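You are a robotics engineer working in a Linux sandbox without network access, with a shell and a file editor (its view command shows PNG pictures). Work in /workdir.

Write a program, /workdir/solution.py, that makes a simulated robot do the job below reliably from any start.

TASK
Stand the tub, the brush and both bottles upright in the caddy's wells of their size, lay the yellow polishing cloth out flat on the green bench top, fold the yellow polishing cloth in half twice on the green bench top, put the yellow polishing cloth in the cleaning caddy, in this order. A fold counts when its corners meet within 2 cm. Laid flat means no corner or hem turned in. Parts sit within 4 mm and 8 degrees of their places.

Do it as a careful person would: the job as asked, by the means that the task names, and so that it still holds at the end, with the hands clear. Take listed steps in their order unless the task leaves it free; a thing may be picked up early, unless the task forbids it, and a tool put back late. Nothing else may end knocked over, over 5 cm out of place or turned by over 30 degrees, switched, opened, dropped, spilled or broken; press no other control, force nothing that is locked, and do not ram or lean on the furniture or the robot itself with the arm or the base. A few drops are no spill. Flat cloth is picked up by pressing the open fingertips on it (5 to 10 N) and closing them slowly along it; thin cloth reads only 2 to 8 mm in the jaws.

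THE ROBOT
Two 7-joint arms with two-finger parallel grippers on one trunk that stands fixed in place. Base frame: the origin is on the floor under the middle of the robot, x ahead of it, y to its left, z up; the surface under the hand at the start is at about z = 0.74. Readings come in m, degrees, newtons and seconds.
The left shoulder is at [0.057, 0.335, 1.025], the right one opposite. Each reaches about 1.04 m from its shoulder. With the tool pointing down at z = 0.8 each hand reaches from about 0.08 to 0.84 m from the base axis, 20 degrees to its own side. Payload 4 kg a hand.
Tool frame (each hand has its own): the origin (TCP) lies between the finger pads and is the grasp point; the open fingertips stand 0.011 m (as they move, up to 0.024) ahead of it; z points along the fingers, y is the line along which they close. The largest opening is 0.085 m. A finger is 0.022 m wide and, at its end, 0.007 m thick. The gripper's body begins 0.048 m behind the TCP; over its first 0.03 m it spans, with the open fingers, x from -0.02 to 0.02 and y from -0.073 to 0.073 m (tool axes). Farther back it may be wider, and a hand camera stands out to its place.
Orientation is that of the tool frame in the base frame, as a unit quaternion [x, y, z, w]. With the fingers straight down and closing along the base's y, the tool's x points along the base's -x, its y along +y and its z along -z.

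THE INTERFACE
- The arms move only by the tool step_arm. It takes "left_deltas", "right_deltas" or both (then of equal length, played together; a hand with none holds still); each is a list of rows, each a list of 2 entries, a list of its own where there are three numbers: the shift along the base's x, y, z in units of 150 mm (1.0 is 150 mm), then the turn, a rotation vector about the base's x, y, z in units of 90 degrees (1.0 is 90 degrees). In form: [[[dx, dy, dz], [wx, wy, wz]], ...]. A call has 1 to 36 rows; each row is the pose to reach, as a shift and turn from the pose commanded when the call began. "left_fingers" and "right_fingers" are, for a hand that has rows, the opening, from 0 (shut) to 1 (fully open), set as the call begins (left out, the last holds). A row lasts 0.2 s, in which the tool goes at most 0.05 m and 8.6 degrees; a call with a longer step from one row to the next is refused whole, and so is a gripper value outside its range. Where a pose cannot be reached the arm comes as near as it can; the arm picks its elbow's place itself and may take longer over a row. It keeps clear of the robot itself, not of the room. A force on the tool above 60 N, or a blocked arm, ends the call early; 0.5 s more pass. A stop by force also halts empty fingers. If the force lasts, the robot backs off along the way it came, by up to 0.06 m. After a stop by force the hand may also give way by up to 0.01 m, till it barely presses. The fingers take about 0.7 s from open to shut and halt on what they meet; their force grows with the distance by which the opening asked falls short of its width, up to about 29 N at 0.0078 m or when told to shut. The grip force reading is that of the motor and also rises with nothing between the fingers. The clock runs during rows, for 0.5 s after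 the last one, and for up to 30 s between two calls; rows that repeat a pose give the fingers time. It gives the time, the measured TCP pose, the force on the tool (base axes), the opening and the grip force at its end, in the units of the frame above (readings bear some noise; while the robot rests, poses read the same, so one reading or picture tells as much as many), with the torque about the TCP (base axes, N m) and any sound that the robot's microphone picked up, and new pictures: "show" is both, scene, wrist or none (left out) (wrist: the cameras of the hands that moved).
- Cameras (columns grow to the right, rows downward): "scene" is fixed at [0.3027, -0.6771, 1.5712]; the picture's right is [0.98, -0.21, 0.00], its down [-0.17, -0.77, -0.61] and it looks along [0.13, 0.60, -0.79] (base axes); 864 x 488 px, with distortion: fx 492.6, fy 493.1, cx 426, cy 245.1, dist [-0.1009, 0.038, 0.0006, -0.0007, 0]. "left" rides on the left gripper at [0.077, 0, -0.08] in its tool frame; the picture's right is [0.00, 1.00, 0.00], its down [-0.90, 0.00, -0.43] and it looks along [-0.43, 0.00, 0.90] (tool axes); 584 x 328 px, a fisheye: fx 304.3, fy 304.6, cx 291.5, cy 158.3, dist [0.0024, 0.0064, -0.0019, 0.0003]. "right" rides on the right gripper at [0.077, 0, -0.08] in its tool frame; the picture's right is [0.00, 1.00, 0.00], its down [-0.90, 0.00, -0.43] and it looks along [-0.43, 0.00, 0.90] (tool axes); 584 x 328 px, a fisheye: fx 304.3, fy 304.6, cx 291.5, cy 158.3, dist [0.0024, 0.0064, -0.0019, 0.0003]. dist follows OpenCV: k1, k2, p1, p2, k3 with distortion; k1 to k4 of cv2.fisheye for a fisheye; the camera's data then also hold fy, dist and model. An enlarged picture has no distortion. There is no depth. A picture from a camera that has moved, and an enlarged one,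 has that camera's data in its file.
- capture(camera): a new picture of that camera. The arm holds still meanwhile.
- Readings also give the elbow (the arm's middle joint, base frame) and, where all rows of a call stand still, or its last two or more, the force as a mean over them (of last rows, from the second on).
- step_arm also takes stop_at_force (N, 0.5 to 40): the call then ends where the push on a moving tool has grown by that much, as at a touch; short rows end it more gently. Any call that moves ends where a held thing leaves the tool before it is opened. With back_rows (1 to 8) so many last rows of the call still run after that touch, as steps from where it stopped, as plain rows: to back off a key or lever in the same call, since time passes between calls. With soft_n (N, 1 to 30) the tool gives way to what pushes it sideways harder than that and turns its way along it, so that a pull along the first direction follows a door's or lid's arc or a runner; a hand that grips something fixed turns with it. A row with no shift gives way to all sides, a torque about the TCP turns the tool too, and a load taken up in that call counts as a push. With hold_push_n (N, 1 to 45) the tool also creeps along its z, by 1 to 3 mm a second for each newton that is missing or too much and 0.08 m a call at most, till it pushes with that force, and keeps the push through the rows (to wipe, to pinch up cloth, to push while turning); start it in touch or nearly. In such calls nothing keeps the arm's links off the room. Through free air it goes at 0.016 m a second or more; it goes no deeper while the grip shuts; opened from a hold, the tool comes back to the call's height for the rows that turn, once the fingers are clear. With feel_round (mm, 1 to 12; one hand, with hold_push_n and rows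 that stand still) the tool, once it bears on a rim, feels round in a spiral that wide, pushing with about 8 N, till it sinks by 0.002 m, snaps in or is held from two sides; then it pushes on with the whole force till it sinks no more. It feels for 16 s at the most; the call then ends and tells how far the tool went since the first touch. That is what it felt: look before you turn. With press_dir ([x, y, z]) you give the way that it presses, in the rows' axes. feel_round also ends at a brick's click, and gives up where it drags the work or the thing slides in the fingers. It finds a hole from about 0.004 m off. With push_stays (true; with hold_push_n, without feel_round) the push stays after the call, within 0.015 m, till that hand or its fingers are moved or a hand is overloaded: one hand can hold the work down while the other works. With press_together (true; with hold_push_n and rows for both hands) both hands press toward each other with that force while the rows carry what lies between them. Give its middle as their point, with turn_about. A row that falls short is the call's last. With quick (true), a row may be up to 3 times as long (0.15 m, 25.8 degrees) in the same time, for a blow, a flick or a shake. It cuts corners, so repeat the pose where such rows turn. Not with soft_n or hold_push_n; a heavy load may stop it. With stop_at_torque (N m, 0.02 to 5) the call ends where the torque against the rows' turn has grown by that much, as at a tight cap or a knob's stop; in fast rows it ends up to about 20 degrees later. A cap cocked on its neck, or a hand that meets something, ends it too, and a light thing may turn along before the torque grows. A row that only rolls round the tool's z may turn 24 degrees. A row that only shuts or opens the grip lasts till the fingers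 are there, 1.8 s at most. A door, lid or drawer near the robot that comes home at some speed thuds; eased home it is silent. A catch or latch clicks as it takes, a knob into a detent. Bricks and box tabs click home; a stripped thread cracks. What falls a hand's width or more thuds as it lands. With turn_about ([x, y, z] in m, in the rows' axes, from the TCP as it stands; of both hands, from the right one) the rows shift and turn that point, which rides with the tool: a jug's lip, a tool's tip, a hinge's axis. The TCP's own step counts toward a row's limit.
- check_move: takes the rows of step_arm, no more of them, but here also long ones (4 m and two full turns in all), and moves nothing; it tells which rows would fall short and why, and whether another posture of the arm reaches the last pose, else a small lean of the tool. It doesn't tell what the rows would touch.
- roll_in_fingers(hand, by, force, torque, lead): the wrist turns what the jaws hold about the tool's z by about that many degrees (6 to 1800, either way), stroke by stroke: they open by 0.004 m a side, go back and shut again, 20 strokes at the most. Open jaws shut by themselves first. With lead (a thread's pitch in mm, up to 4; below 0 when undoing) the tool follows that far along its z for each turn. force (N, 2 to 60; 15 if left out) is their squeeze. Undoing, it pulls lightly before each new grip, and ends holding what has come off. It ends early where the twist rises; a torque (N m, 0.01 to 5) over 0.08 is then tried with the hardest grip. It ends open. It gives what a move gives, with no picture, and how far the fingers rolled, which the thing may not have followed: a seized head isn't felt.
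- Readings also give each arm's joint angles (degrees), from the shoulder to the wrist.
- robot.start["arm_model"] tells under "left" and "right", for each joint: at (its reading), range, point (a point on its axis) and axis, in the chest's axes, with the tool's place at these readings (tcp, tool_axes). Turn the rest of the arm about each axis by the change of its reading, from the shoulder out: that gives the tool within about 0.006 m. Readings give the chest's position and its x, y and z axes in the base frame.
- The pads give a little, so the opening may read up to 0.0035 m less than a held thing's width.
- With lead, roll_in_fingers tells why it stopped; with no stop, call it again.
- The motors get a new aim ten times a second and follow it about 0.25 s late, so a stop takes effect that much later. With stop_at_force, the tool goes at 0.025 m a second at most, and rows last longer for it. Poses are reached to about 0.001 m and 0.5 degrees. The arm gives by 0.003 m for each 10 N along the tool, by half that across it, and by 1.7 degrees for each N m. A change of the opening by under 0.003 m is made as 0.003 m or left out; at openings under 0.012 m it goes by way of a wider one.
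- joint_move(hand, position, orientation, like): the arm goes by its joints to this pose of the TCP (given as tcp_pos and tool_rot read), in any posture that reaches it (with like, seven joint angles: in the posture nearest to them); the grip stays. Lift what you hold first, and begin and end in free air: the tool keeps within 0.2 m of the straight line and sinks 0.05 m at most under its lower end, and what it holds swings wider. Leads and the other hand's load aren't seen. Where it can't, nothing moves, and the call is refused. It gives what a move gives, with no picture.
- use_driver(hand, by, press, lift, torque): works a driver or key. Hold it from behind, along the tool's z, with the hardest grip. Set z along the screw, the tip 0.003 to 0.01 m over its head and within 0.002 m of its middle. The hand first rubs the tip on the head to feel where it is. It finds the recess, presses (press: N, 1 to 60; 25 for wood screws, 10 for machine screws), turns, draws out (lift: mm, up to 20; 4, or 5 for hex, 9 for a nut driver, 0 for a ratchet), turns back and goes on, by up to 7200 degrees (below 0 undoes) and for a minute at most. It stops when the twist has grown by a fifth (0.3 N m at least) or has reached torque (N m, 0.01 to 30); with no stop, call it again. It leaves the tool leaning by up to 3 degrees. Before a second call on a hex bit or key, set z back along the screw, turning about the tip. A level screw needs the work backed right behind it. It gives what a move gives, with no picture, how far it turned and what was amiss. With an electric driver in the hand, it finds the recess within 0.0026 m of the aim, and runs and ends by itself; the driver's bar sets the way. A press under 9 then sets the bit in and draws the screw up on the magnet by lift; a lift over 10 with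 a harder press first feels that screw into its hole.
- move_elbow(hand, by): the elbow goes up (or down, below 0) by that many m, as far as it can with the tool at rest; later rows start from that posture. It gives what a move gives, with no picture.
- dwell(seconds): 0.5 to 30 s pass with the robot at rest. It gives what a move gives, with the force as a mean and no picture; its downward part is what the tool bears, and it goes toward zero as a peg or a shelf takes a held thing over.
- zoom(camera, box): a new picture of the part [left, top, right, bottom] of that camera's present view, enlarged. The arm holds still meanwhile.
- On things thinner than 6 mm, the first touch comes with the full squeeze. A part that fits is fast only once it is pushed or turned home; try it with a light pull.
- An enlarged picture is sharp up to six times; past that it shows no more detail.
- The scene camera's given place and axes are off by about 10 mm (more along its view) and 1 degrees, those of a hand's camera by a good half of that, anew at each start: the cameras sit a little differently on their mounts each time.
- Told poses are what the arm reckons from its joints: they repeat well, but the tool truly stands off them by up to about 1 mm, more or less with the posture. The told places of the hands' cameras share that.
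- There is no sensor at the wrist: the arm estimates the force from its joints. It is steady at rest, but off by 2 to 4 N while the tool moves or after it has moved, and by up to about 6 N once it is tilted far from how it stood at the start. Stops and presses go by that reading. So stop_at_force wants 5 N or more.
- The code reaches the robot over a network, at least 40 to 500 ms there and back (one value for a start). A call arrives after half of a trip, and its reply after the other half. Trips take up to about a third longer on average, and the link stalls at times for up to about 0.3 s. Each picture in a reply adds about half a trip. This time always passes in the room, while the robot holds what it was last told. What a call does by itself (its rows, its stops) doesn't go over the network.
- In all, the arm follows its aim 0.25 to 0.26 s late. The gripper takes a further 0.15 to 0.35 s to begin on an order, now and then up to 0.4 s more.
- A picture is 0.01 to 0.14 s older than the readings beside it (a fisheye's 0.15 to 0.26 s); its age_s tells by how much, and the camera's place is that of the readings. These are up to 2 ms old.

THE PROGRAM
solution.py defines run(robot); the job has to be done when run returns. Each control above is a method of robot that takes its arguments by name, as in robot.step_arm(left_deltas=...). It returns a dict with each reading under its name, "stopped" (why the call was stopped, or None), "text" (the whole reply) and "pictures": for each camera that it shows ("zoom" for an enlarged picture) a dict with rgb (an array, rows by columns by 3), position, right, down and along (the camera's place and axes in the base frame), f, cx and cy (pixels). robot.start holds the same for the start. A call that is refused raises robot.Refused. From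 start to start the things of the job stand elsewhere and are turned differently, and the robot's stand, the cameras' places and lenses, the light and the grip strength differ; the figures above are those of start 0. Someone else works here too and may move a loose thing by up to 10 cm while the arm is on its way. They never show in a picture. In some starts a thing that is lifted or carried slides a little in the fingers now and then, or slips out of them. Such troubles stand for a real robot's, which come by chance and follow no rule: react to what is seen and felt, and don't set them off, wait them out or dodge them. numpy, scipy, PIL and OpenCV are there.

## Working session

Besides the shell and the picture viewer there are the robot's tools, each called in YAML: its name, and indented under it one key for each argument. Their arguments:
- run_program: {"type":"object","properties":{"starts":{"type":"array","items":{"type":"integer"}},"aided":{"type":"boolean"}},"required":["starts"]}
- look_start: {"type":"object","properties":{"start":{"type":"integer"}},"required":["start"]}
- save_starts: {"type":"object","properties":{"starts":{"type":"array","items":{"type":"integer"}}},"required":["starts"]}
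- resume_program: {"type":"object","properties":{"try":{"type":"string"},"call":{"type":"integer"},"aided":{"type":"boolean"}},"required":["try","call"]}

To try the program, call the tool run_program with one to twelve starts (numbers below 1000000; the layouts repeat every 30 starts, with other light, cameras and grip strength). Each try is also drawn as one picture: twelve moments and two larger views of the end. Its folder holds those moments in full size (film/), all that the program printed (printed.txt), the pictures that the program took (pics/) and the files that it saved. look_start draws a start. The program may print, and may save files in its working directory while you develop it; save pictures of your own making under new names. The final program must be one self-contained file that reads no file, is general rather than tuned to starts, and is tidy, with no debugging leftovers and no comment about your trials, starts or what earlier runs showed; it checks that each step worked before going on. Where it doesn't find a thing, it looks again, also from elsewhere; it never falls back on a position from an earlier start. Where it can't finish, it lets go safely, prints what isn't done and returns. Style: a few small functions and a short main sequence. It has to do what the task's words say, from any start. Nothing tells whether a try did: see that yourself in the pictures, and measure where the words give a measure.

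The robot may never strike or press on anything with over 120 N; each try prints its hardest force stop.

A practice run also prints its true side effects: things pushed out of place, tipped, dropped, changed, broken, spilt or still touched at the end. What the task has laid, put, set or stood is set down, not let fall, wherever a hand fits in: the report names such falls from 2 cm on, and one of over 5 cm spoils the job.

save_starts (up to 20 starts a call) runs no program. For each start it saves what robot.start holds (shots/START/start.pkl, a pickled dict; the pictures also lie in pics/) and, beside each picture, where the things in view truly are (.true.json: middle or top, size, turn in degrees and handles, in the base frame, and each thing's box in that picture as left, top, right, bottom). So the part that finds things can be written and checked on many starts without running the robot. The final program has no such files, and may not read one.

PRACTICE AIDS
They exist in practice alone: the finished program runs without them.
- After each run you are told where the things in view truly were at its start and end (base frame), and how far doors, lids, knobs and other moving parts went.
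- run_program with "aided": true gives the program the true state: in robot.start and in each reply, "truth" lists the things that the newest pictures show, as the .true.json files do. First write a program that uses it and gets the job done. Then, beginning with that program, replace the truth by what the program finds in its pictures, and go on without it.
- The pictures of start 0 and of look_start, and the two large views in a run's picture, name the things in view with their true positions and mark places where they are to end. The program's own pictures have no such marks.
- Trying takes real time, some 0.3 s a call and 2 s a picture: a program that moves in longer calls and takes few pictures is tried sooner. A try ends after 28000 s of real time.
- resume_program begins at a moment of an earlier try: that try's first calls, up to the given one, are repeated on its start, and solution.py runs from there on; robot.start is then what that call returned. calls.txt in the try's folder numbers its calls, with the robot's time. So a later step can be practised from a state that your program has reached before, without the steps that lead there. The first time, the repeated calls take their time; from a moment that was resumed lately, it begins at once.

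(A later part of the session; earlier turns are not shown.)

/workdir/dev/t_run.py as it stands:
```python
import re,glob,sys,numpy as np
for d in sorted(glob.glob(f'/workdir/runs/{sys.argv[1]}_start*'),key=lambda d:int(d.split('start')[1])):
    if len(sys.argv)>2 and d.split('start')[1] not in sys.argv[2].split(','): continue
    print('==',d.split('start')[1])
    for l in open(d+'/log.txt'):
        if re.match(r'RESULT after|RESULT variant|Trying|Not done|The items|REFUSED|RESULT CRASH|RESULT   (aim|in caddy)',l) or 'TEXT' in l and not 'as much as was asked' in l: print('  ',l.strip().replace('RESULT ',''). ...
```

```bash
cd /workdir && python3 dev/t_run.py 053 | grep -v "after 0 2\|aim\|in caddy" | cut -c1-170; python3 dev/t_f8.py 053; python3 dev/t_st.py 053 | cut -c1-170
```

```text
== 3
   variant {'fg': 0.035, 'fd': 0.015, 'sg': 0.062, 'sd': 0.0245, 'shut': 0}
   after 0 1 [174 223 212  46] [26 28 23 21] T 0.25 top 0.803 edges [125, 94, 188, 138] diag [157, 213] z [0, 0, 0, 0]
   after 1 2 [267 281 309 314] [13 10  8 10] T 0.86 top 0.773 edges [311, 310, 218, 273] diag [371, 408] z [0, 0, 10, 0]
   after 2 3 [314 311 307 310] [5 5 5 3] T 0.98 top 0.751 edges [310, 310, 307, 312] diag [444, 432] z [0, 0, 0, 0]
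   after 3 4 [156 311 155 320] [2 0 7 5] T 0.51 top 0.756 edges [8, 316, 6, 315] diag [321, 310] z [1, 0, 0, 2]
   after 4 10 [156 155 158 159] [1 2 4 2] T 0.27 top 0.761 edges [7, 13, 13, 17] diag [20, 11] z [0, 11, 13, 0]
   after 5 16 [181 142 155 136] [7 5 4 2] T 0.23 top 0.784 edges [8, 12, 13, 31] diag [25, 17] z [43, 32, 23, 43]
   The items
== 4
   variant {'fg': 0.035, 'fd': 0.015, 'sg': 0.062, 'sd': 0.0245, 'shut': 0}
   after 1 5 [312 307 311 308] [ 6  4  4 14] T 0.98 top 0.756 edges [310, 307, 309, 294] diag [443, 420] z [6, 0, 3, 0]
   after 2 6 [315 310 309 313] [4 4 8 6] T 1.0 top 0.755 edges [305, 311, 308, 308] diag [438, 432] z [4, 0, 9, 0]
   after 3 7 [157 312 154 320] [1 1 6 6] T 0.51 top 0.756 edges [7, 314, 5, 313] diag [316, 310] z [9, 3, 4, 8]
   after 4 13 [156 156 157 157] [1 2 2 3] T 0.26 top 0.759 edges [5, 8, 8, 13] diag [12, 11] z [4, 12, 14, 2]
   after 5 19 [163 150 162 133] [5 3 2 1] T 0.22 top 0.782 edges [4, 14, 10, 22] diag [22, 15] z [25, 39, 41, 26]
   The items
== 5
   variant {'fg': 0.031, 'fd': 0.013, 'sg': 0.062, 'sd': 0.0245, 'shut': 0}
   after 0 1 [176 221 210  49] [27 25 21 21] T 0.25 top 0.803 edges [125, 94, 188, 138] diag [157, 213] z [0, 0, 0, 0]
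   after 1 2 [291 308 317 311] [15  6  7 10] T 0.95 top 0.759 edges [313, 312, 287, 283] diag [422, 423] z [0, 0, 11, 0]
   after 2 3 [313 312 311 312] [3 6 6 4] T 0.98 top 0.752 edges [307, 311, 308, 312] diag [440, 434] z [0, 0, 1, 0]
   after 3 4 [312 155 319 157] [1 6 5 1] T 0.52 top 0.755 edges [5, 314, 6, 317] diag [320, 311] z [3, 0, 0, 3]
   after 4 10 [152 156 156 161] [3 8 8 5] T 0.26 top 0.787 edges [14, 68, 51, 113] diag [110, 72] z [1, 23, 8, 8]
   after 5 16 [174 158 151 160] [ 2  7  1 17] T 0.25 top 0.809 edges [21, 13, 49, 64] diag [48, 17] z [14, 26, 34, 17]
   The items
== 6
   variant {'fg': 0.035, 'fd': 0.015, 'sg': 0.062, 'sd': 0.0245, 'shut': 0.007}
   after 0 1 [175 223 211  48] [28 23 22 21] T 0.25 top 0.803 edges [125, 94, 188, 138] diag [157, 213] z [0, 0, 0, 0]
   after 1 2 [252 269 285 310] [14  8 10 16] T 0.79 top 0.781 edges [307, 286, 239, 259] diag [388, 380] z [0, 0, 0, 0]
   after 2 3 [316 310 297 304] [5 2 5 6] T 0.96 top 0.754 edges [303, 299, 309, 312] diag [436, 428] z [0, 0, 0, 0]
   after 2 4 [314 307 312 312] [7 2 4 5] T 0.99 top 0.753 edges [310, 315, 304, 311] diag [439, 437] z [0, 0, 8, 0]
   after 3 5 [157 311 154 317] [1 2 6 4] T 0.51 top 0.756 edges [6, 316, 9, 316] diag [320, 312] z [5, 0, 4, 4]
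   after 4 11 [160 157 156 157] [2 2 4 0] T 0.27 top 0.755 edges [6, 8, 10, 12] diag [12, 12] z [3, 11, 11, 1]
   after 5 17 [164 146 160 141] [2 2 6 5] T 0.24 top 0.778 edges [5, 5, 14, 10] diag [9, 9] z [32, 37, 23, 30]
   The items
== 8
   variant {'fg': 0.031, 'fd': 0.013, 'sg': 0.062, 'sd': 0.0245, 'shut': 0.007}
   after 1 3 [299 310 312 301] [ 5  3  7 11] T 0.96 top 0.755 edges [312, 311, 308, 289] diag [442, 420] z [0, 0, 9, 0]
   after 2 4 [308 291 314 304] [3 3 6 4] T 0.95 top 0.754 edges [309, 312, 294, 306] diag [435, 427] z [0, 0, 8, 0]
   after 2 5 [306 299 314 310] [5 3 5 7] T 0.97 top 0.76 edges [308, 317, 297, 298] diag [432, 430] z [0, 0, 19, 0]
   after 2 6 [309 296 314 308] [4 4 6 6] T 0.96 top 0.751 edges [308, 314, 297, 304] diag [437, 427] z [0, 0, 0, 0]
   after 1 7 [294 280 320 275] [3 5 9 6] T 0.87 top 0.764 edges [240, 311, 265, 308] diag [396, 402] z [0, 1, 0, 14]
   after 2 8 [311 279 312 298] [5 6 8 2] T 0.92 top 0.765 edges [296, 316, 267, 292] diag [423, 403] z [5, 17, 0, 24]
   Not done the cloth's steps kept failing
== 10
   variant {'fg': 0.031, 'fd': 0.013, 'sg': 0.062, 'sd': 0.0245, 'shut': 0.007}
   after 1 3 [283 303 315 299] [15  6  7 15] T 0.91 top 0.762 edges [306, 313, 286, 273] diag [422, 410] z [0, 0, 2, 0]
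   after 2 4 [312 312 308 301] [ 7 11  8  7] T 0.97 top 0.755 edges [296, 307, 302, 309] diag [434, 424] z [6, 1, 1, 0]
   after 3 5 [154 312 154 317] [ 2  1 10  5] T 0.51 top 0.756 edges [8, 312, 10, 313] diag [319, 305] z [3, 0, 4, 3]
   after 4 11 [163 158 158 170] [ 1  2  5 11] T 0.28 top 0.762 edges [6, 22, 18, 29] diag [32, 22] z [3, 13, 7, 2]
   after 5 17 [180 156 158 143] [9 5 2 3] T 0.24 top 0.795 edges [9, 18, 14, 36] diag [31, 24] z [42, 27, 15, 45]
   The items
== 11
   variant {'fg': 0.031, 'fd': 0.013, 'sg': 0.062, 'sd': 0.0245, 'shut': 0}
   after 0 1 [171 224 217  48] [26 26 22 20] T 0.25 top 0.803 edges [125, 94, 188, 138] diag [157, 213] z [0, 0, 0, 0]
   after 1 2 [291 310 318 308] [ 8  6  6 11] T 0.96 top 0.758 edges [312, 314, 299, 283] diag [434, 420] z [0, 0, 11, 0]
   after 2 3 [311 311 313 310] [4 7 6 4] T 0.97 top 0.754 edges [307, 309, 305, 311] diag [440, 430] z [0, 2, 1, 0]
   after 3 4 [156 312 155 318] [1 1 5 6] T 0.51 top 0.755 edges [3, 312, 7, 318] diag [319, 311] z [5, 3, 0, 4]
   after 4 10 [154 156 159 154] [2 2 2 5] T 0.27 top 0.772 edges [10, 21, 163, 174] diag [172, 17] z [2, 19, 14, 6]
   after 5 16 [162 152 159 165] [ 5  2  2 19] T 0.25 top 0.787 edges [43, 17, 144, 168] diag [158, 55] z [32, 31, 26, 46]
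   The items
== 14
   variant {'fg': 0.031, 'fd': 0.013, 'sg': 0.062, 'sd': 0.0245, 'shut': 0}
   after 1 3 [288 287 317 312] [ 9  3 10 15] T 0.92 top 0.772 edges [311, 315, 288, 259] diag [417, 409] z [0, 0, 31, 0]
   after 2 4 [314 311 311 313] [4 7 5 6] T 1.0 top 0.752 edges [310, 314, 306, 306] diag [441, 432] z [0, 0, 9, 0]
   after 3 5 [157 311 156 321] [2 0 8 6] T 0.52 top 0.756 edges [7, 317, 3, 311] diag [317, 311] z [1, 2, 2, 1]
   after 4 11 [156 158 157 158] [1 2 3 1] T 0.27 top 0.765 edges [8, 10, 28, 30] diag [34, 13] z [4, 14, 18, 2]
   after 5 17 [167 138 157 136] [2 3 4 1] T 0.23 top 0.782 edges [6, 7, 12, 16] diag [12, 9] z [32, 37, 28, 31]
   The items
== 15
   variant {'fg': 0.031, 'fd': 0.013, 'sg': 0.062, 'sd': 0.0245, 'shut': 0.007}
   after 1 3 [283 307 318 304] [15  8  6 10] T 0.93 top 0.764 edges [311, 312, 297, 270] diag [420, 420] z [6, 0, 11, 0]
   after 2 4 [311 310 311 310] [5 6 6 3] T 0.99 top 0.752 edges [310, 313, 305, 310] diag [441, 434] z [2, 0, 0, 0]
   after 3 5 [311 155 317 156] [1 5 5 2] T 0.51 top 0.756 edges [6, 315, 4, 315] diag [319, 311] z [4, 0, 0, 3]
   after 4 11 [153 152 159 161] [2 4 7 2] T 0.26 top 0.775 edges [11, 19, 117, 113] diag [116, 15] z [2, 19, 19, 5]
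   after 5 17 [162 146 161 138] [5 3 4 6] T 0.22 top 0.784 edges [6, 9, 10, 9] diag [3, 11] z [34, 43, 33, 34]
   The items
== 17
   variant {'fg': 0.035, 'fd': 0.015, 'sg': 0.062, 'sd': 0.0245, 'shut': 0.007}
   after 0 1 [167 233 229  35] [27 43 26 18] T 0.25 top 0.803 edges [125, 94, 188, 138] diag [157, 213] z [0, 0, 0, 0]
   after 1 2 [280 283 315 308] [13  6 10 11] T 0.9 top 0.761 edges [302, 316, 299, 276] diag [428, 414] z [0, 0, 13, 0]
   after 2 3 [311 307 310 311] [5 6 4 5] T 0.98 top 0.756 edges [310, 312, 303, 312] diag [440, 434] z [0, 0, 12, 0]
   after 3 4 [157 312 154 315] [1 1 4 6] T 0.51 top 0.752 edges [5, 315, 5, 317] diag [319, 313] z [0, 1, 1, 0]
   after 4 10 [164 160 156 152] [14  3  2  3] T 0.27 top 0.762 edges [6, 6, 9, 13] diag [9, 12] z [1, 1, 10, 0]
   after 1 12 [ 70 156 314 229] [28 18 20 18] T 0.3 top 0.786 edges [25, 27, 272, 296] diag [286, 23] z [0, 0, 0, 0]
   after 1 13 [242 208 125 167] [38 34 23 44] T 0.37 top 0.777 edges [139, 276, 277, 149] diag [266, 188] z [3, 10, 11, 1]
   TEXT ['stopped in row 1 (left hand): the held thing left the tool; the commanded pose is now the measured one']
   Trying again: a pinch took no cloth
   Not done the cloth's steps kept failing
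== 23
   variant {'fg': 0.035, 'fd': 0.015, 'sg': 0.062, 'sd': 0.0245, 'shut': 0}
   after 0 1 [169 219 216  50] [23 28 21 18] T 0.25 top 0.803 edges [125, 94, 188, 138] diag [157, 213] z [0, 0, 0, 0]
   after 1 2 [281 287 318 308] [14  6  9 17] T 0.9 top 0.761 edges [308, 315, 287, 267] diag [426, 404] z [0, 0, 9, 0]
   after 2 5 [315 312 311 311] [2 6 6 6] T 0.98 top 0.753 edges [308, 314, 305, 312] diag [442, 433] z [0, 0, 11, 0]
   after 3 6 [158 315 155 320] [1 1 4 5] T 0.52 top 0.754 edges [6, 316, 4, 317] diag [321, 312] z [1, 1, 0, 1]
   after 4 12 [131 157 180 193] [ 5  4 18  3] T 0.28 top 0.779 edges [4, 31, 190, 165] diag [169, 35] z [1, 16, 17, 0]
   after 1 15 [237 125 325 172] [33 28 24 21] T 0.38 top 0.775 edges [39, 288, 186, 156] diag [147, 315] z [7, 8, 25, 8]
   after 1 16 [288 339 322 252] [22  8 11 15] T 0.88 top 0.771 edges [312, 273, 259, 315] diag [429, 387] z [0, 0, 0, 0]
   Not done the cloth's steps kept failing
== 24
   variant {'fg': 0.035, 'fd': 0.015, 'sg': 0.062, 'sd': 0.0245, 'shut': 0.007}
   after 1 5 [309 307 312 308] [ 6  4  6 12] T 0.98 top 0.757 edges [314, 309, 306, 292] diag [439, 424] z [2, 0, 14, 0]
   after 2 6 [314 308 309 314] [3 5 9 4] T 0.97 top 0.757 edges [308, 313, 304, 310] diag [437, 435] z [1, 0, 13, 0]
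   after 3 7 [157 310 156 320] [1 1 6 6] T 0.51 top 0.756 edges [5, 316, 4, 316] diag [319, 313] z [4, 2, 3, 3]
   after 4 13 [161 160 156 154] [4 3 2 2] T 0.27 top 0.758 edges [9, 12, 7, 16] diag [10, 14] z [3, 15, 11, 5]
   after 5 19 [171 143 159 141] [3 4 3 1] T 0.23 top 0.791 edges [5, 7, 9, 9] diag [4, 8] z [25, 32, 24, 25]
   The items
053_10   G31 c2 out -3.5 in 27.7 lat 19 | c1 out-11.1 in 20.1 lat 24 z  1| g  2.0 c2-c1  19      end 33
053_14   G32 c2 out -4.4 in 28.1 lat 13 | c1 out -4.5 in 28.0 lat 17 z  3| g  3.2 c2-c1  12      end 34
053_5    G31 c2 out -2.4 in 28.4 lat 18 | c1 out -8.5 in 22.3 lat 20 z  1| g  1.5 c2-c1  88 LOST end 113
053_11   G31 c2 out -1.7 in 29.5 lat 15 | c1 out -8.2 in 23.0 lat 13 z  4| g  1.9 c2-c1 153 LOST end 175
053_23   G36 c2 out -6.3 in 29.7 lat 18 | c1 out-10.7 in 25.3 lat 18 z  2| g  1.8 c2-c1 157 LOST end 190
053_17   G36 c2 out -3.9 in 31.7 lat 17 | c1 out -8.1 in 27.5 lat 20 z  2| g  4.8 c2-c1  24      end 13
053_3    G36 c2 out -4.0 in 32.0 lat 15 | c1 out -8.9 in 27.1 lat 19 z  1| g  1.9 c2-c1 126 LOST end 20
053_4    G36 c2 out -1.6 in 34.4 lat 12 | c1 out -4.3 in 31.7 lat 16 z  4| g  3.2 c2-c1  12      end 13
053_15   G42 c2 out -7.3 in 34.9 lat 16 | c1 out-11.1 in 31.1 lat 18 z  1| g  1.9 c2-c1 106 LOST end 117
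053_6    G36 c2 out -0.8 in 35.7 lat 12 | c1 out -5.0 in 31.5 lat 20 z  1| g  4.5 c2-c1  13      end 13
053_24   G34 c2 out  2.0 in 36.4 lat 13 | c1 out -1.3 in 33.1 lat 16 z  3| g  2.4 c2-c1 121 LOST end 17
== 3 {'fg': 0.035, 'fd': 0.015, 'sg': 0.062, 'sd': 0.0245, 'shut': 0}
   search       x [  5   2 -10   3] y [-5  2 -1  3] dz [ 1  1 14 12] z [ 1  1 14 12] max 20 
   stow         x [102 100  84  99] y [-54 -47 -52 -48] dz [-6 -7  0  1] z [ 3  2  9 10] max 19 ('g4.0/27', 'g12.0/24')
   stow         x [14 16 40 21] y [  3   9 -19   2] dz [-124 -125  -83 -109] z [53 52 94 68] max 55 ('g4.0/27', 'g8.4/15')
   stow         x [98 98 95 96] y [-10  -2 -26 -16] dz [28 28  8 17] z [45 45 25 34] max 31 ('g4.0/27', 'g7.9/14')
   search       x [146 146 146 146] y [ -9  -1 -24 -15] dz [-144 -144 -164 -155] z [44 44 24 33] max 31 ('g40.0/0', 'g40.0/0')
== 4 {'fg': 0.035, 'fd': 0.015, 'sg': 0.062, 'sd': 0.0245, 'shut': 0}
   search       x [-2 -1  5 -1] y [-2  3  2 -3] dz [ 5  3 15 13] z [ 5  3 15 13] max 13 
   stow         x [92 93 97 93] y [-54 -50 -52 -55] dz [-5 -6  6  3] z [ 5  4 16 13] max 12 ('g6.6/28', 'g8.0/29')
   stow         x [ 4  5 24 19] y [-10  -4  -8  -9] dz [-108 -113 -108 -108] z [72 67 72 72] max 20 ('g6.3/27', 'g8.0/29')
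   stow         x [88 90 73 83] y [-15 -11 -10 -13] dz [12 13 28 26] z [27 28 43 41] max 22 ('g6.6/27', 'g8.0/29')
== 5 {'fg': 0.031, 'fd': 0.013, 'sg': 0.062, 'sd': 0.0245, 'shut': 0}
   search       x [ 38  46 -59 -24] y [-21 -11  32  -2] dz [ 2  9  9 24] z [ 2  9  9 24] max 113 
   stow         x [109 116   6  47] y [-49 -40  11 -33] dz [-6  0  0 13] z [ 2  8  8 21] max 121 ('g3.5/9', 'g4.4/7')
   stow         x [ 7 17 28 21] y [ 8 27 -4 14] dz [-140 -150  -92 -137] z [37 27 85 40] max 66 ('g3.5/9', 'g4.4/6')
   stow         x [123 136  87 128] y [ -1  16 -16   2] dz [-5  1  9  8] z [13 19 27 26] max 59 ('g3.5/8', 'g4.8/7')
   search       x [174 186 132 178] y [  1  17 -11   5] dz [-174 -171 -154 -162] z [15 18 35 27] max 64 ('g40.5/0', 'g39.6/0')
== 6 {'fg': 0.035, 'fd': 0.015, 'sg': 0.062, 'sd': 0.0245, 'shut': 0.007}
   search       x [ 2  2 -5  1] y [-3  4  4 -5] dz [ 4  2 12 12] z [ 4  2 12 12] max 12 
   stow         x [100 100  85  98] y [-50 -45 -45 -52] dz [-5 -6  1  4] z [ 4  3 10 13] max 16 ('g9.6/7', 'g8.3/4')
   stow         x [18 19 45 35] y [-12  -6 -14 -15] dz [-116 -117  -83 -110] z [62 61 95 68] max 43 ('g8.0/4', 'g8.0/3')
   stow         x [95 96 91 92] y [-22 -17 -23 -22] dz [15 13  5 20] z [33 31 23 38] max 15 ('g8.0/3', 'g8.0/3')
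== 10 {'fg': 0.031, 'fd': 0.013, 'sg': 0.062, 'sd': 0.0245, 'shut': 0.007}
   search       x [ 13  11 -17  -7] y [-5  1  8 -6] dz [ 4  3  8 14] z [ 4  3  8 14] max 32 
   stow         x [102 100  69  81] y [-57 -51 -47 -58] dz [-5 -6 -1  3] z [ 4  3  8 12] max 34 ('g8.4/10', 'g12.4/22')
   stow         x [25 26 26 30] y [-13   0 -20 -18] dz [-122 -126  -72  -93] z [ 55  51 105  84] max 57 ('g6.8/7', 'g10.8/14')
   stow         x [108 110  80  90] y [-23 -16 -28 -30] dz [22 25  2 14] z [41 44 21 33] max 39 ('g6.8/7', 'g10.8/14')
   search       x [148 148 132 140] y [-22 -13 -26 -28] dz [-146 -143 -174 -161] z [43 46 16 28] max 36 ('g40.0/0', 'g40.0/0')
== 11 {'fg': 0.031, 'fd': 0.013, 'sg': 0.062, 'sd': 0.0245, 'shut': 0}
   search       x [ 21  30 -74  23] y [-40 -36 104 -27] dz [ 3  7 15 20] z [ 3  7 15 20] max 174 
   stow         x [84 92 14 86] y [-59 -57  84 -46] dz [-1  1 20 16] z [ 4  6 25 21] max 162 ('g10.3/18', 'g8.9/19')
   stow         x [ 27  26 -29  44] y [-12  18  87   1] dz [-102 -136   15  -86] z [ 73  39 190  89] max 174 ('g9.2/15', 'g9.2/20')
   stow         x [103 132 -12  86] y [-18  11  92 -18] dz [15 26 23 14] z [34 45 42 33] max 165 ('g9.2/16', 'g8.9/19')
   search       x [152 180  27 135] y [-19  11  78 -18] dz [-155 -141 -161 -156] z [33 47 27 32] max 168 ('g40.4/0', 'g40.0/0')
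== 14 {'fg': 0.031, 'fd': 0.013, 'sg': 0.062, 'sd': 0.0245, 'shut': 0}
   search       x [  6   6 -17   5] y [-8  0 13 -5] dz [ 5  3 19 15] z [ 5  3 19 15] max 34 
   stow         x [95 95 70 93] y [-61 -54 -53 -59] dz [-4 -6 10  5] z [ 6  4 20 15] max 29 ('g7.7/12', 'g9.5/20')
   stow         x [ 1  2 25 19] y [ -9  -3 -21  -9] dz [-116 -118  -90 -112] z [63 61 89 67] max 40 ('g7.7/12', 'g9.2/18')
   stow         x [91 92 77 85] y [-23 -16 -29 -20] dz [20 18 20 25] z [34 32 34 39] max 19 ('g7.7/13', 'g9.2/19')
   search       x [140 141 129 135] y [-23 -17 -28 -21] dz [-156 -157 -160 -151] z [33 32 29 38] max 16 ('g40.5/0', 'g39.9/0')
== 15 {'fg': 0.031, 'fd': 0.013, 'sg': 0.062, 'sd': 0.0245, 'shut': 0.007}
   search       x [ 18  23 -65  25] y [-24 -14  56 -19] dz [ 3  6 20 20] z [ 3  6 20 20] max 117 
   stow         x [91 96 79 98] y [-51 -42 -43 -48] dz [-4 -3  9 12] z [ 2  3 15 18] max 20 ('g10.0/10', 'g11.5/14')
   stow         x [15 15 34 37] y [ -9  -1 -17  -5] dz [-111 -112  -83 -106] z [67 66 96 72] max 38 ('g8.1/4', 'g11.1/12')
   stow         x [89 90 86 88] y [-10  -4 -13 -10] dz [21 21 20 29] z [36 36 35 44] max 10 ('g8.5/5', 'g10.7/12')
== 17 {'fg': 0.035, 'fd': 0.015, 'sg': 0.062, 'sd': 0.0245, 'shut': 0.007}
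   search       x [0 0 1 0] y [ 1  7 -2 -5] dz [ 2  1 11  2] z [ 2  1 11  2] max 13 
   search       x [-209 -195  -42 -182] y [225 246  -8 226] dz [-190 -190 -190 -190] z [1 1 1 1] max 296 ('g40.3/0', 'g40.3/0')
   search       x [ -39  -92  -33 -279] y [243 114 -23 106] dz [-187 -189 -179 -180] z [ 4  2 12 11] max 277 ('g40.3/0', 'g40.0/0')
== 23 {'fg': 0.035, 'fd': 0.015, 'sg': 0.062, 'sd': 0.0245, 'shut': 0}
   search       x [ 31  29 -90  32] y [-23 -19  95 -51] dz [ 2  1 18 17] z [ 2  1 18 17] max 190 
   search       x [-173 -159  -43  -32] y [236 273 169 -16] dz [-182 -181 -164 -181] z [ 8  9 26  9] max 315 ('g39.9/0', 'g40.3/0')
   search       x [ -28 -340 -299  -47] y [254 234 -79 -19] dz [-189 -189 -189 -189] z [1 1 1 1] max 429 ('g40.9/0', 'g39.9/0')
== 24 {'fg': 0.035, 'fd': 0.015, 'sg': 0.062, 'sd': 0.0245, 'shut': 0.007}
   search       x [ 1  7 -6  0] y [-1  6 -3 -2] dz [ 4  6 12 16] z [ 4  6 12 16] max 16 
   stow         x [90 96 82 89] y [-54 -48 -55 -55] dz [ 0  1  6 11] z [ 5  6 11 16] max 16 ('g8.4/8', 'g6.8/6')
   stow         x [ 7  9 32 27] y [ -9  -3 -19 -11] dz [-111 -113  -90 -107] z [68 66 89 72] max 36 ('g8.4/8', 'g6.8/6')
   stow         x [91 93 91 90] y [-25 -20 -29 -24] dz [13 12 12 19] z [27 26 26 33] max 9 ('g8.4/7', 'g6.8/6')
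```

```bash
cd /workdir && wc -l src/*.py && cat src/f_cloth.py src/z_main.py
```

```text
   75 src/a_head.py
  218 src/b_pic.py
  137 src/c_rig.py
  142 src/d_items.py
   76 src/e_outline.py
  357 src/f_cloth.py
   19 src/z_main.py
 1024 total
# ---------------------------------------------------------------- handling cloth

def free_spot(picture, near):
    """Middle of the free stretch of bench, right of the caddy, that the cloth is worked on."""
    points = grid(np.array([0.5, -0.1]), 0.6, 0.005)
    other = picture.clear * (1 - picture.mask("bench")) * (1 - cv2.dilate(np.uint8(cloth_mask(picture)), np.ones((13, 13))))
    other = cv2.morphologyEx(picture.sample(np.float32(other), points, BENCH), cv2.MORPH_OPEN, np.ones((3, 3)))
    free = (cv2.dilate(other, np.ones((81, 83))) < 0.5) & (points[..., 0] > 0.488) & (points[..., 1] < -0.06)
    return points[peak(points @ [-3, 1] - 9 * ~free)] if free.any() else near


def survey(rig, closest, z):
    """With the hands clear, the outline of the whole cloth from right above it. Also finds the free spot anew."""
    around, distance = rig.spot, 0.58
    rig.rise()
    for look in range(4):
        hand = HANDS[int(around[1] < 0.05)]
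        rig.park(OTHER[hand])
        rig.swing(hand, viewpoint(hand, around, distance))
        outline, whole = search(rig, hand, around, lambda picture: trace_cloth(picture, z), "cloth", distance)
        if look == 0:
            rig.spot = free_spot(rig.picture, rig.spot)
        centre = (outline.min(axis=0) + outline.max(axis=0)) / 2
        if whole and norm(centre - around) < 0.08 and distance <= closest:
            break
        around, distance = centre, closest if whole else 0.6
        closest = max(closest, distance) if look else closest
    return outline


def grip(hand, xy, heading, period=None):
    """A pose on the bench with both fingertips level; with a period, at the equivalent heading that is easiest."""
    return reachable(hand, pose(xy, BENCH, nearest(heading, easy_heading(hand, xy), period) if period else heading), True)


def raised(q, z):
    """The grip with the fingertips' lowest edge this much higher."""
    return q + (z + 0.011 * abs(np.sin(np.radians(q[4])))) * UP


def pinch(rig, grips, gap=0.04, push=7, thickness=0.0045, aside=None):
    """Press the open fingertips on the cloth, shut them along it and lift the pleats a little.

    With `aside`, each hand comes down so far off its place and slides in, under any fold that overhangs it.
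    """
    down = {hand: raised(q, thickness - 0.013 * (gap / OPEN) ** 2.6) for hand, q in grips.items()}
    off = {hand: q + np.r_[aside[hand], 0.003, 0, 0, 0] for hand, q in down.items()} if aside else down
    rig.move({hand: [q + min(rig.pose[hand][2] - q[2], 0.16) * UP, q + 0.02 * UP, q] for hand, q in off.items()}, gap=gap, step=0.045)
    if aside:
        rig.move({hand: [q + 0.003 * UP, q] for hand, q in down.items()}, step=0.008)
    if any(norm(rig.pose[hand][:2] - q[:2]) > 0.006 for hand, q in down.items()):
        raise Trouble("a hand did not reach the cloth")
    rig.shift(grips, hold_push_n=push, press_dir=[0, 0, -1], wait=3)
    for _ in range(2):          # a pleat that buckles can end the call early
        with suppress(Trouble):
            rig.shift(grips, hold_push_n=push, press_dir=[0, 0, -1], gap=0)
            break
    with suppress(Trouble):
        rig.shift(grips, [0, 0, 0.012], gap=0)
    print("RESULT   pinched", [rig.gap(hand) for hand in grips])  # DEV
    if min(rig.gap(hand) for hand in grips) < 0.001:
        raise Trouble("a pinch took no cloth")


def middle(rig):
    return (rig.pose["left"][:2] + rig.pose["right"][:2]) / 2


def carry(rig, way, line=None, slack=0.0, **options):
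    """Take the point between the hands through (x, y, z, lean along x, lean along y).

    On the way to the second point the hands wheel round it, till the left lies toward the azimuth `line`.
    """
    arm = rig.pose["left"][:2] - middle(rig)
    turn = 0 if line is None else nearest(line - azimuth(arm), 0, 360)
    way = [np.r_[point, np.zeros(5 - len(point)), turn * (k > 0)] for k, point in enumerate(way)]
    if turn:
        way[1:2] = np.linspace(way[0], way[1], int(abs(turn) // 12) + 2)[1:]
    rig.move({hand: [leaned(pose(p[:2] + side * (norm(arm) - slack / 2) * unit(azimuth(arm) + p[5]), p[2],
                                 rig.pose[hand][3] + p[5]), p[3:5]) for p in way]
              for hand, side in SIDES.items()}, **options)


def drag(rig, end, toward, hang, travel, leans, height, **options):
    """Lay hanging cloth down by drawing it over the bench, while the fingers trail by the first and last lean."""
    profile = ((0, hang + 0.05), (0, hang + 0.012), (0.3, hang - 0.012), (0.5, 0.8 * hang),
               (0.8, hang / 4 + height / 2), (0.94, height + 0.008), (1, height))
    carry(rig, [(*(end - toward * travel * (1 - part)), BENCH + z, *(-toward * np.interp(part, [0.3, 0.9], leans)))
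                for part, z in profile], **options)


def trail(rig, hand):
    """Let the cloth hang from this hand alone, and lay it lengthwise across the free spot."""
    rig.shift([OTHER[hand]], gap=0.04)
    rig.park(OTHER[hand])
    start, end, held = rig.spot - [0.14, 0], rig.spot + [0.17, 0], rig.pose[hand]
    heading = nearest(90, easy_heading(hand, end))
    high = [leaned(q, 30 * direction(q[:2] - SHOULDER[hand][:2])) for q in (pose(held[:2], 1.2, held[3]), pose(start, 1.2, heading))]
    rig.move({hand: [*high, pose(end, BENCH + 0.02, heading)]})
    rig.shift([hand], gap=0.04)
    rig.drawn = 1


def let_go(rig):
    """After a mishap, lay down any cloth that is still held, and open the hands."""
    for hand in HANDS[::-1]:
        if 0.0005 < rig.gap(hand) < 0.018 and rig.pose[hand][2] > BENCH + 0.045:
            with suppress(Trouble):
                trail(rig, hand)
    with suppress(Trouble):
        rig.shift(HANDS, gap=0.04)


# ---------------------------------------------------------------- spreading

# Pinches at a corner: place along and inside the hem that is to hang between the hands, heading from it, and cost.
CORNER_GRIPS = {"left": ((0.009, 0.013, 0, 0), (0.009, 0.013, 180, 2e-4), (0.013, 0.009, 90, 4e-4), (0.013, 0.009, 270, 6e-4)),
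                "right": ((0.026, 0.012, -90, 0), (0.026, 0.012, 90, 18e-4))}


def hand_points(q):
    return tcp(q) + rotation(q).apply([(0, 0.055, -0.07), (0, 0, -0.07), (0, -0.055, -0.07), (0.077, 0, -0.09)])


def feasible(rig, grips):
    """Whether the arms reach these grips, with the hands clear of each other and of the caddy."""
    points = [hand_points(q) for q in grips.values()]
    return (all(norm(a[:, None] - b).min() > 0.058 for a, b in combinations(points, 2))
            and np.vstack(points)[:, 1].max() < rig.spot[1] + 0.2
            and all(abs(q[4]) < 35 and abs(q[3] - easy_heading(hand, q[:2])) < 155 and in_reach(hand, q) for hand, q in grips.items()))


def corner_pairs(outline):
    """All pairs of corners, the one for the left hand first."""
    return [sorted(pair, key=lambda corner: -corner.place @ unit(65)) for pair in combinations(find_corners(outline), 2)]


def corner_grips(hand, corner):
    """Pinches at the corner: their cost, their pose, and the heading at which the hem points to the other hand."""
    hem = azimuth(corner.inward) - 45
    for along, inside, skew, cost in CORNER_GRIPS[hand]:
        q = grip(hand, corner.place + along * unit(hem) + inside * unit(hem + 90), hem + skew, 360)
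        yield cost + 1e-4 * abs(q[4]), q, nearest(skew - 90 * SIDES[hand], q[3], 360)


def best_corners(rig, outline):
    """Grips on the two neatest corners that may end one hem, the headings to hang them at, and the corners; or None."""
    options = []
    for a, b in corner_pairs(outline):
        length = norm(a.place - b.place)
        cost = a.flaw + b.flaw + 0.02 * length + 0.1 * (length < 0.11) + 0.002 * (a.place[1] - b.place[1] < 0.4 * length)
        for pair in product(corner_grips("left", a), corner_grips("right", b)):
            costs, grips, headings = zip(*pair)
            options.append((cost + sum(costs), *(dict(zip(HANDS, both)) for both in (grips, headings, (a, b)))))
    return next((option[1:] for option in sorted(options, key=lambda option: option[0]) if feasible(rig, option[1])), None)


def trailing_hem(rig, outline):
    """Grips on both ends of the hem that trailed when the cloth was last laid, if it is mostly open and that hem straight."""
    if cv2.contourArea(np.float32(outline)) < 0.75 * SIDE ** 2:
        return None
    for a, b in corner_pairs(outline):
        along, length = direction(a.place - b.place), norm(a.place - b.place)
        path = abs(nearest(a.index - b.index, 0, len(outline))) * 0.001
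        inward = across(along) * np.sign(across(along) @ (a.inward + b.inward))
        if SIDE - 0.04 < length and path < min(1.08 * length, SIDE + 0.02) and inward[0] * rig.drawn > 0.7:
            for inset in (0.014, 0.029, 0.044):
                grips = {"left": grip("left", a.place - inset * along + 0.013 * inward, azimuth(along) - 180, 360),
                         "right": grip("right", b.place + 0.014 * along + 0.013 * inward, azimuth(along), 360)}
                if feasible(rig, grips):
                    return grips


def skim(rig, by, lean=(0, 0)):
    """Move both hands along the bench, just over the cloth."""
    z = BENCH + 0.0055 + 0.02 * np.sin(np.radians(norm(lean)))
    rig.move({hand: reachable(hand, leaned(pose(q[:2] + by, z, q[3]), lean), True) for hand, q in rig.pose.items()}, step=0.01)


def lay_out(rig, centre, way, hang, lean):
    """Lay the hanging cloth down round a place, drawing it away from the robot (way 1) or toward it (-1), and let go."""
    toward = np.array([way, 0])
    end = centre + toward * (SIDE / 2 - 0.012)
    drag(rig, end, toward, hang, abs(end[0] - np.clip(end[0] - 0.4 * way, 0.22, 0.74)), (30 * (way < 0), -lean), 0.022)
    skim(rig, -0.004 * toward, lean * toward)
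    rig.shift(HANDS, gap=0.04, wait=1)
    rig.drawn = way


def fetch(rig, outline):
    """Take the cloth with one hand, well clear of the caddy's walls and items, and trail it across the free spot."""
    locate_caddy(rig)
    inside = outline + 0.025 * direction(outline.mean(axis=0) - outline)
    local = rig.caddy.local(inside)
    clear = inside[((np.abs(local) - CADDY / 2).max(axis=1) > 0.07) | (np.abs(local - COMPARTMENT).max(axis=1) < 0.05)]
    if not len(clear):
        raise Trouble("there is no safe place to take the cloth")
    xy = clear[np.random.choice(np.argsort(norm(clear - rig.spot))[:len(clear) // 2 + 1])]
    hand = HANDS[int(xy[1] < 0)]
    rig.park(OTHER[hand])
    pinch(rig, {hand: grip(hand, xy, rig.caddy.turn + 90, 180)}, thickness=0.012)
    trail(rig, hand)


def stretch(rig, span):
    """Draw the hands that far apart, or till the cloth is taut. Returns half their distance."""
    arm = rig.pose["left"][:2] - middle(rig)
    by = np.r_[max(span / 2 - norm(arm), 0) * direction(arm), 0, 0, 0, 0]
    rig.move({hand: rig.pose[hand] + side * by for hand, side in SIDES.items()}, step=0.005, stop_at_force=6)
    return norm(rig.pose["left"][:2] - middle(rig))


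def shake_out(rig, plan):
    """Lift the cloth by two corners, draw them apart and lay it down."""
    grips, headings, corners = plan
    pinch(rig, grips, aside={hand: -0.018 * corner.inward for hand, corner in corners.items()})
    carry(rig, [(*middle(rig), 0.9), (*rig.spot, 1.1)])
    half = stretch(rig, 0.21) - 0.005
    rig.move({hand: pose(rig.spot + [0, side * half], 1.1, np.clip(headings[hand], *easy_heading(hand, rig.spot) + [-125, 125]))
              for hand, side in SIDES.items()})
    stretch(rig, 0.24)
    lay_out(rig, rig.spot - [0, 0.02], 1, 0.25, 0)
    skim(rig, (0.045, 0))


def draw_flat(rig, grips):
    """Lift the cloth by one hem and lay it down the other way than last time."""
    pinch(rig, grips)
    carry(rig, [(*middle(rig), 0.9), (*rig.spot, 1.1)], 90, slack=0.002)
    lay_out(rig, rig.spot, -rig.drawn, 0.28, 15)
    rig.shift(HANDS, [0, 0, 0.04], step=0.015)


# ---------------------------------------------------------------- folding and stowing

SPINE = 70                      # the way that the first fold comes to face


def fold_once(rig, quad):
    """Lift the cloth by its middle line, so that the halves hang together, and lay them down."""
    left, right = quad.facing(90).reshape(2, 2, 2).mean(axis=1)
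    along = direction(right - left)
    pinch(rig, {"left": grip("left", left + 0.0155 * along, azimuth(along)),
                "right": grip("right", right - 0.0155 * along, azimuth(along))})
    toward, end, top = unit(SPINE), rig.spot + [0.015, 0.095], BENCH + 0.19
    carry(rig, [(*middle(rig), top), (*(end - 0.26 * toward), top, *(-20 * toward))], SPINE + 90, slack=0.002, step=0.025, wait=2)
    drag(rig, end, toward, 0.14, 0.26, (20, 0), 0.014, step=0.02)
    rig.shift(HANDS, gap=0.025)
    rig.move({hand: np.r_[q[:3] - rotation(q).apply([0, 0, 0.07]), q[3:]] for hand, q in rig.pose.items()}, step=0.02)


def near_end(quad, depth, inset):
    """Grips side by side, so deep in the folded cloth's near end, and the way from there to its far end."""
    far, left, right, _ = quad.facing(SPINE)
    toward = direction(far - left)
    centre, arm = (left + right) / 2 + depth * toward, (across(toward) @ (left - right) / 2 - inset) * across(toward)
    return {hand: grip(hand, centre + side * arm, azimuth(toward) + 90 * side) for hand, side in SIDES.items()}, toward


def sight_corner(rig, expected, within):
    """Where the right camera sees the corner that is expected about there."""
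    traced = trace_cloth(rig.look("right"), BENCH + 0.003)
    places = [corner.place for corner in find_corners(traced[0])] if traced else []
    print("RESULT   aim", [np.int32(1000 * (place - expected)).tolist() for place in places if norm(place - expected) < .06])  # DEV
    return next((place for place in places if norm(place - expected) < within), expected)


def stroke(rig, hem, toward):
    """With shut fingers, brush the pleats that were left standing over and down to the hem."""
    def along(*way):
        return {hand: [raised(grip(hand, hem + by * toward + (0.072 * side - 0.7 * min(by + 0.045, 0)) * across(toward), rig.pose[hand][3]), z)
                       for by, z in way] for hand, side in SIDES.items()}

    rig.move(along((-0.105, 0.05)), gap=0, wait=2)
    rig.move(along((-0.095, 0.014), (-0.045, 0.013), (-0.018, 0.0105), (0, 0.0085), (0.003, 0.0075), (0.003, 0.003), (0.003, 0.003),
                   (0.003, 0.05)), step=0.008)


def fold_again(rig, quad):
    """Take both layers at the strip's near end and turn them over onto its far end."""
    grips, toward = near_end(quad, 0.0175, 0.017)
    near, far = quad.facing(SPINE)[2:]
    rig.move({hand: [q + 0.16 * UP, q + 0.06 * UP] for hand, q in grips.items()}, gap=0.042, wait=2)
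    error = np.r_[sight_corner(rig, near, 0.012) - near, 0, 0, 0, 0]
    pinch(rig, {hand: leaned(q + error, 4 * toward) for hand, q in grips.items()}, 0.042, 12, 0.005)
    arc = ((0.024, 0.054), (0.072, 0.09), (0.144, 0.09), (0.204, 0.054))
    carry(rig, [(*(middle(rig) + by * toward), BENCH + z) for by, z in arc], step=0.02, wait=1)
    tail = 0.0415 - 0.6 * rig.gap("right")  # of cloth in the jaws; a tight pleat holds more than a loose one
    right = sight_corner(rig, far - 0.017 * toward, 0.03) - tail * toward + 0.016 * across(toward)
    end = middle(rig) + right - rig.pose["right"][:2]
    carry(rig, [(*end, BENCH + 0.02)], step=0.02)
    rig.shift(HANDS, gap=0.06, wait=2)
    rig.shift(HANDS, [0, 0, 0.045], step=0.015, wait=2)
    stroke(rig, end + 0.044 * toward, toward)


def over_caddy(rig, along, z, aside):
    """A point for carry over the compartment, leaning aside so and ahead as much as the right arm needs."""
    xy, far = rig.caddy.place(along, 0.046), unit(rig.caddy.turn)
    right = pose(xy - norm(rig.pose["right"][:2] - middle(rig)) * across(far), BENCH + z)
    leans = [ahead * far + aside * across(far) for ahead in range(50)]
    return np.r_[xy, right[2], next((lean for lean in leans if in_reach("right", leaned(right, lean))), leans[-1])]


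def stow(rig, quad):
    """Take the cloth by its last fold and draw it into the compartment over the far wall, which combs the layers even."""
    locate_caddy(rig)
    pinch(rig, near_end(quad, 0.0295, 0.018)[0], 0.07, 14, 0.009)
    way = [over_caddy(rig, *point) for point in ((0.125, 0.23, 8), (0.15, 0.18, 8), (0.15, 0.126, 8), (0.09, 0.11, 8),
                                                 (0.044, 0.06, 0), (0.02, 0.026, -8), (0.012, 0.014, -8))]
    way[-1][2] += 0.02 * np.sin(np.radians(way[-1][3]))
    carry(rig, [(*middle(rig), way[0][2]), *way[:2]], rig.caddy.turn + 90, step=0.03, wait=2)
    carry(rig, way[2:], step=0.015)
    rig.look("right")  # DEV
    rig.shift(HANDS, gap=0.04, wait=2)
    rig.shift(HANDS, [0, 0, 0.016], step=0.01)
    rig.shift(HANDS, [*(-0.05 * unit(rig.caddy.turn)), 0], step=0.01)


# ---------------------------------------------------------------- the cloth from heap to caddy

def rectangle(outline, short, long):
    """The outline's quad if it is a neat rectangle of that size, which turned-in corners or uneven layers spoil."""
    quad = fit_quad(outline)
    errors = np.sort(quad.sides) - [short, short, long, long] - 0.003  # blur widens the outline
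    return quad if np.abs(errors).max() < 0.0125 and quad.flaws.max() < 0.012 else None


def is_stowed(rig, outline):
    locate_caddy(rig)
    print("RESULT   in caddy", *(np.int32(f(rig.caddy.local(outline) - COMPARTMENT, axis=0) * 1000) for f in (np.min, np.max)))  # DEV
    return np.abs(rig.caddy.local(outline) - COMPARTMENT).max() < 0.125 and fit_quad(outline).sides.max() < SIDE / 2 + 0.05


def stow_cloth(rig):
    """Look at the cloth after each step; go on if the step worked, and else go back as far as need be."""
    last, repeats = 0, -1
    for _ in range(24):
        outline = survey(rig, 0.58 if last < 4 else 0.36, BENCH + (0.003, 0.003, 0.003, 0.006, 0.008, 0.012)[last])
        quad = fit_quad(outline); print("RESULT after", last, rig.robot.n, np.int32(quad.sides * 1000), np.int32(quad.flaws * 1000), rig.robot.cloth())  # DEV
        if last == 5 and is_stowed(rig, outline):
            return
        steps = [(fetch, outline), (shake_out, best_corners(rig, outline)), (draw_flat, trailing_hem(rig, outline)),
                 (fold_once, rectangle(outline, SIDE, SIDE)), (fold_again, rectangle(outline, SIDE / 2, SIDE)),
                 (stow, rectangle(outline, SIDE / 2, SIDE / 2))]
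        ready = [k for k, (_, plan) in enumerate(steps[:last + 2]) if plan is not None and (k != last or repeats < 2)]
        stage = max(ready, default=0)
        last, repeats = stage, (repeats + 1) * (stage == last)
        step, plan = steps[stage]
        try:
            step(rig, plan)
        except (Trouble, rig.robot.Refused) as trouble:
            print("Trying again:", trouble)
            let_go(rig)
    raise Trouble("the cloth's steps kept failing")


# ---------------------------------------------------------------- the job

def run(robot):
    rig = Rig(robot)
    to_do = ["standing the items in their wells", "laying out, folding and stowing the cloth"]
    try:
        for hand in HANDS:
            rig.park(hand)
        for hand in HANDS[::-1]:
            calibrate(rig, hand)
        stow_items(rig)
        to_do.pop(0)
        stow_cloth(rig)
        print("The items stand in their wells and the folded cloth lies in the caddy.")
    except (Trouble, robot.Refused) as trouble:
        print(f"Not done: {'; '.join(to_do)} ({trouble}).")
    with suppress(Trouble, robot.Refused):
        let_go(rig)
        rig.rise()
```

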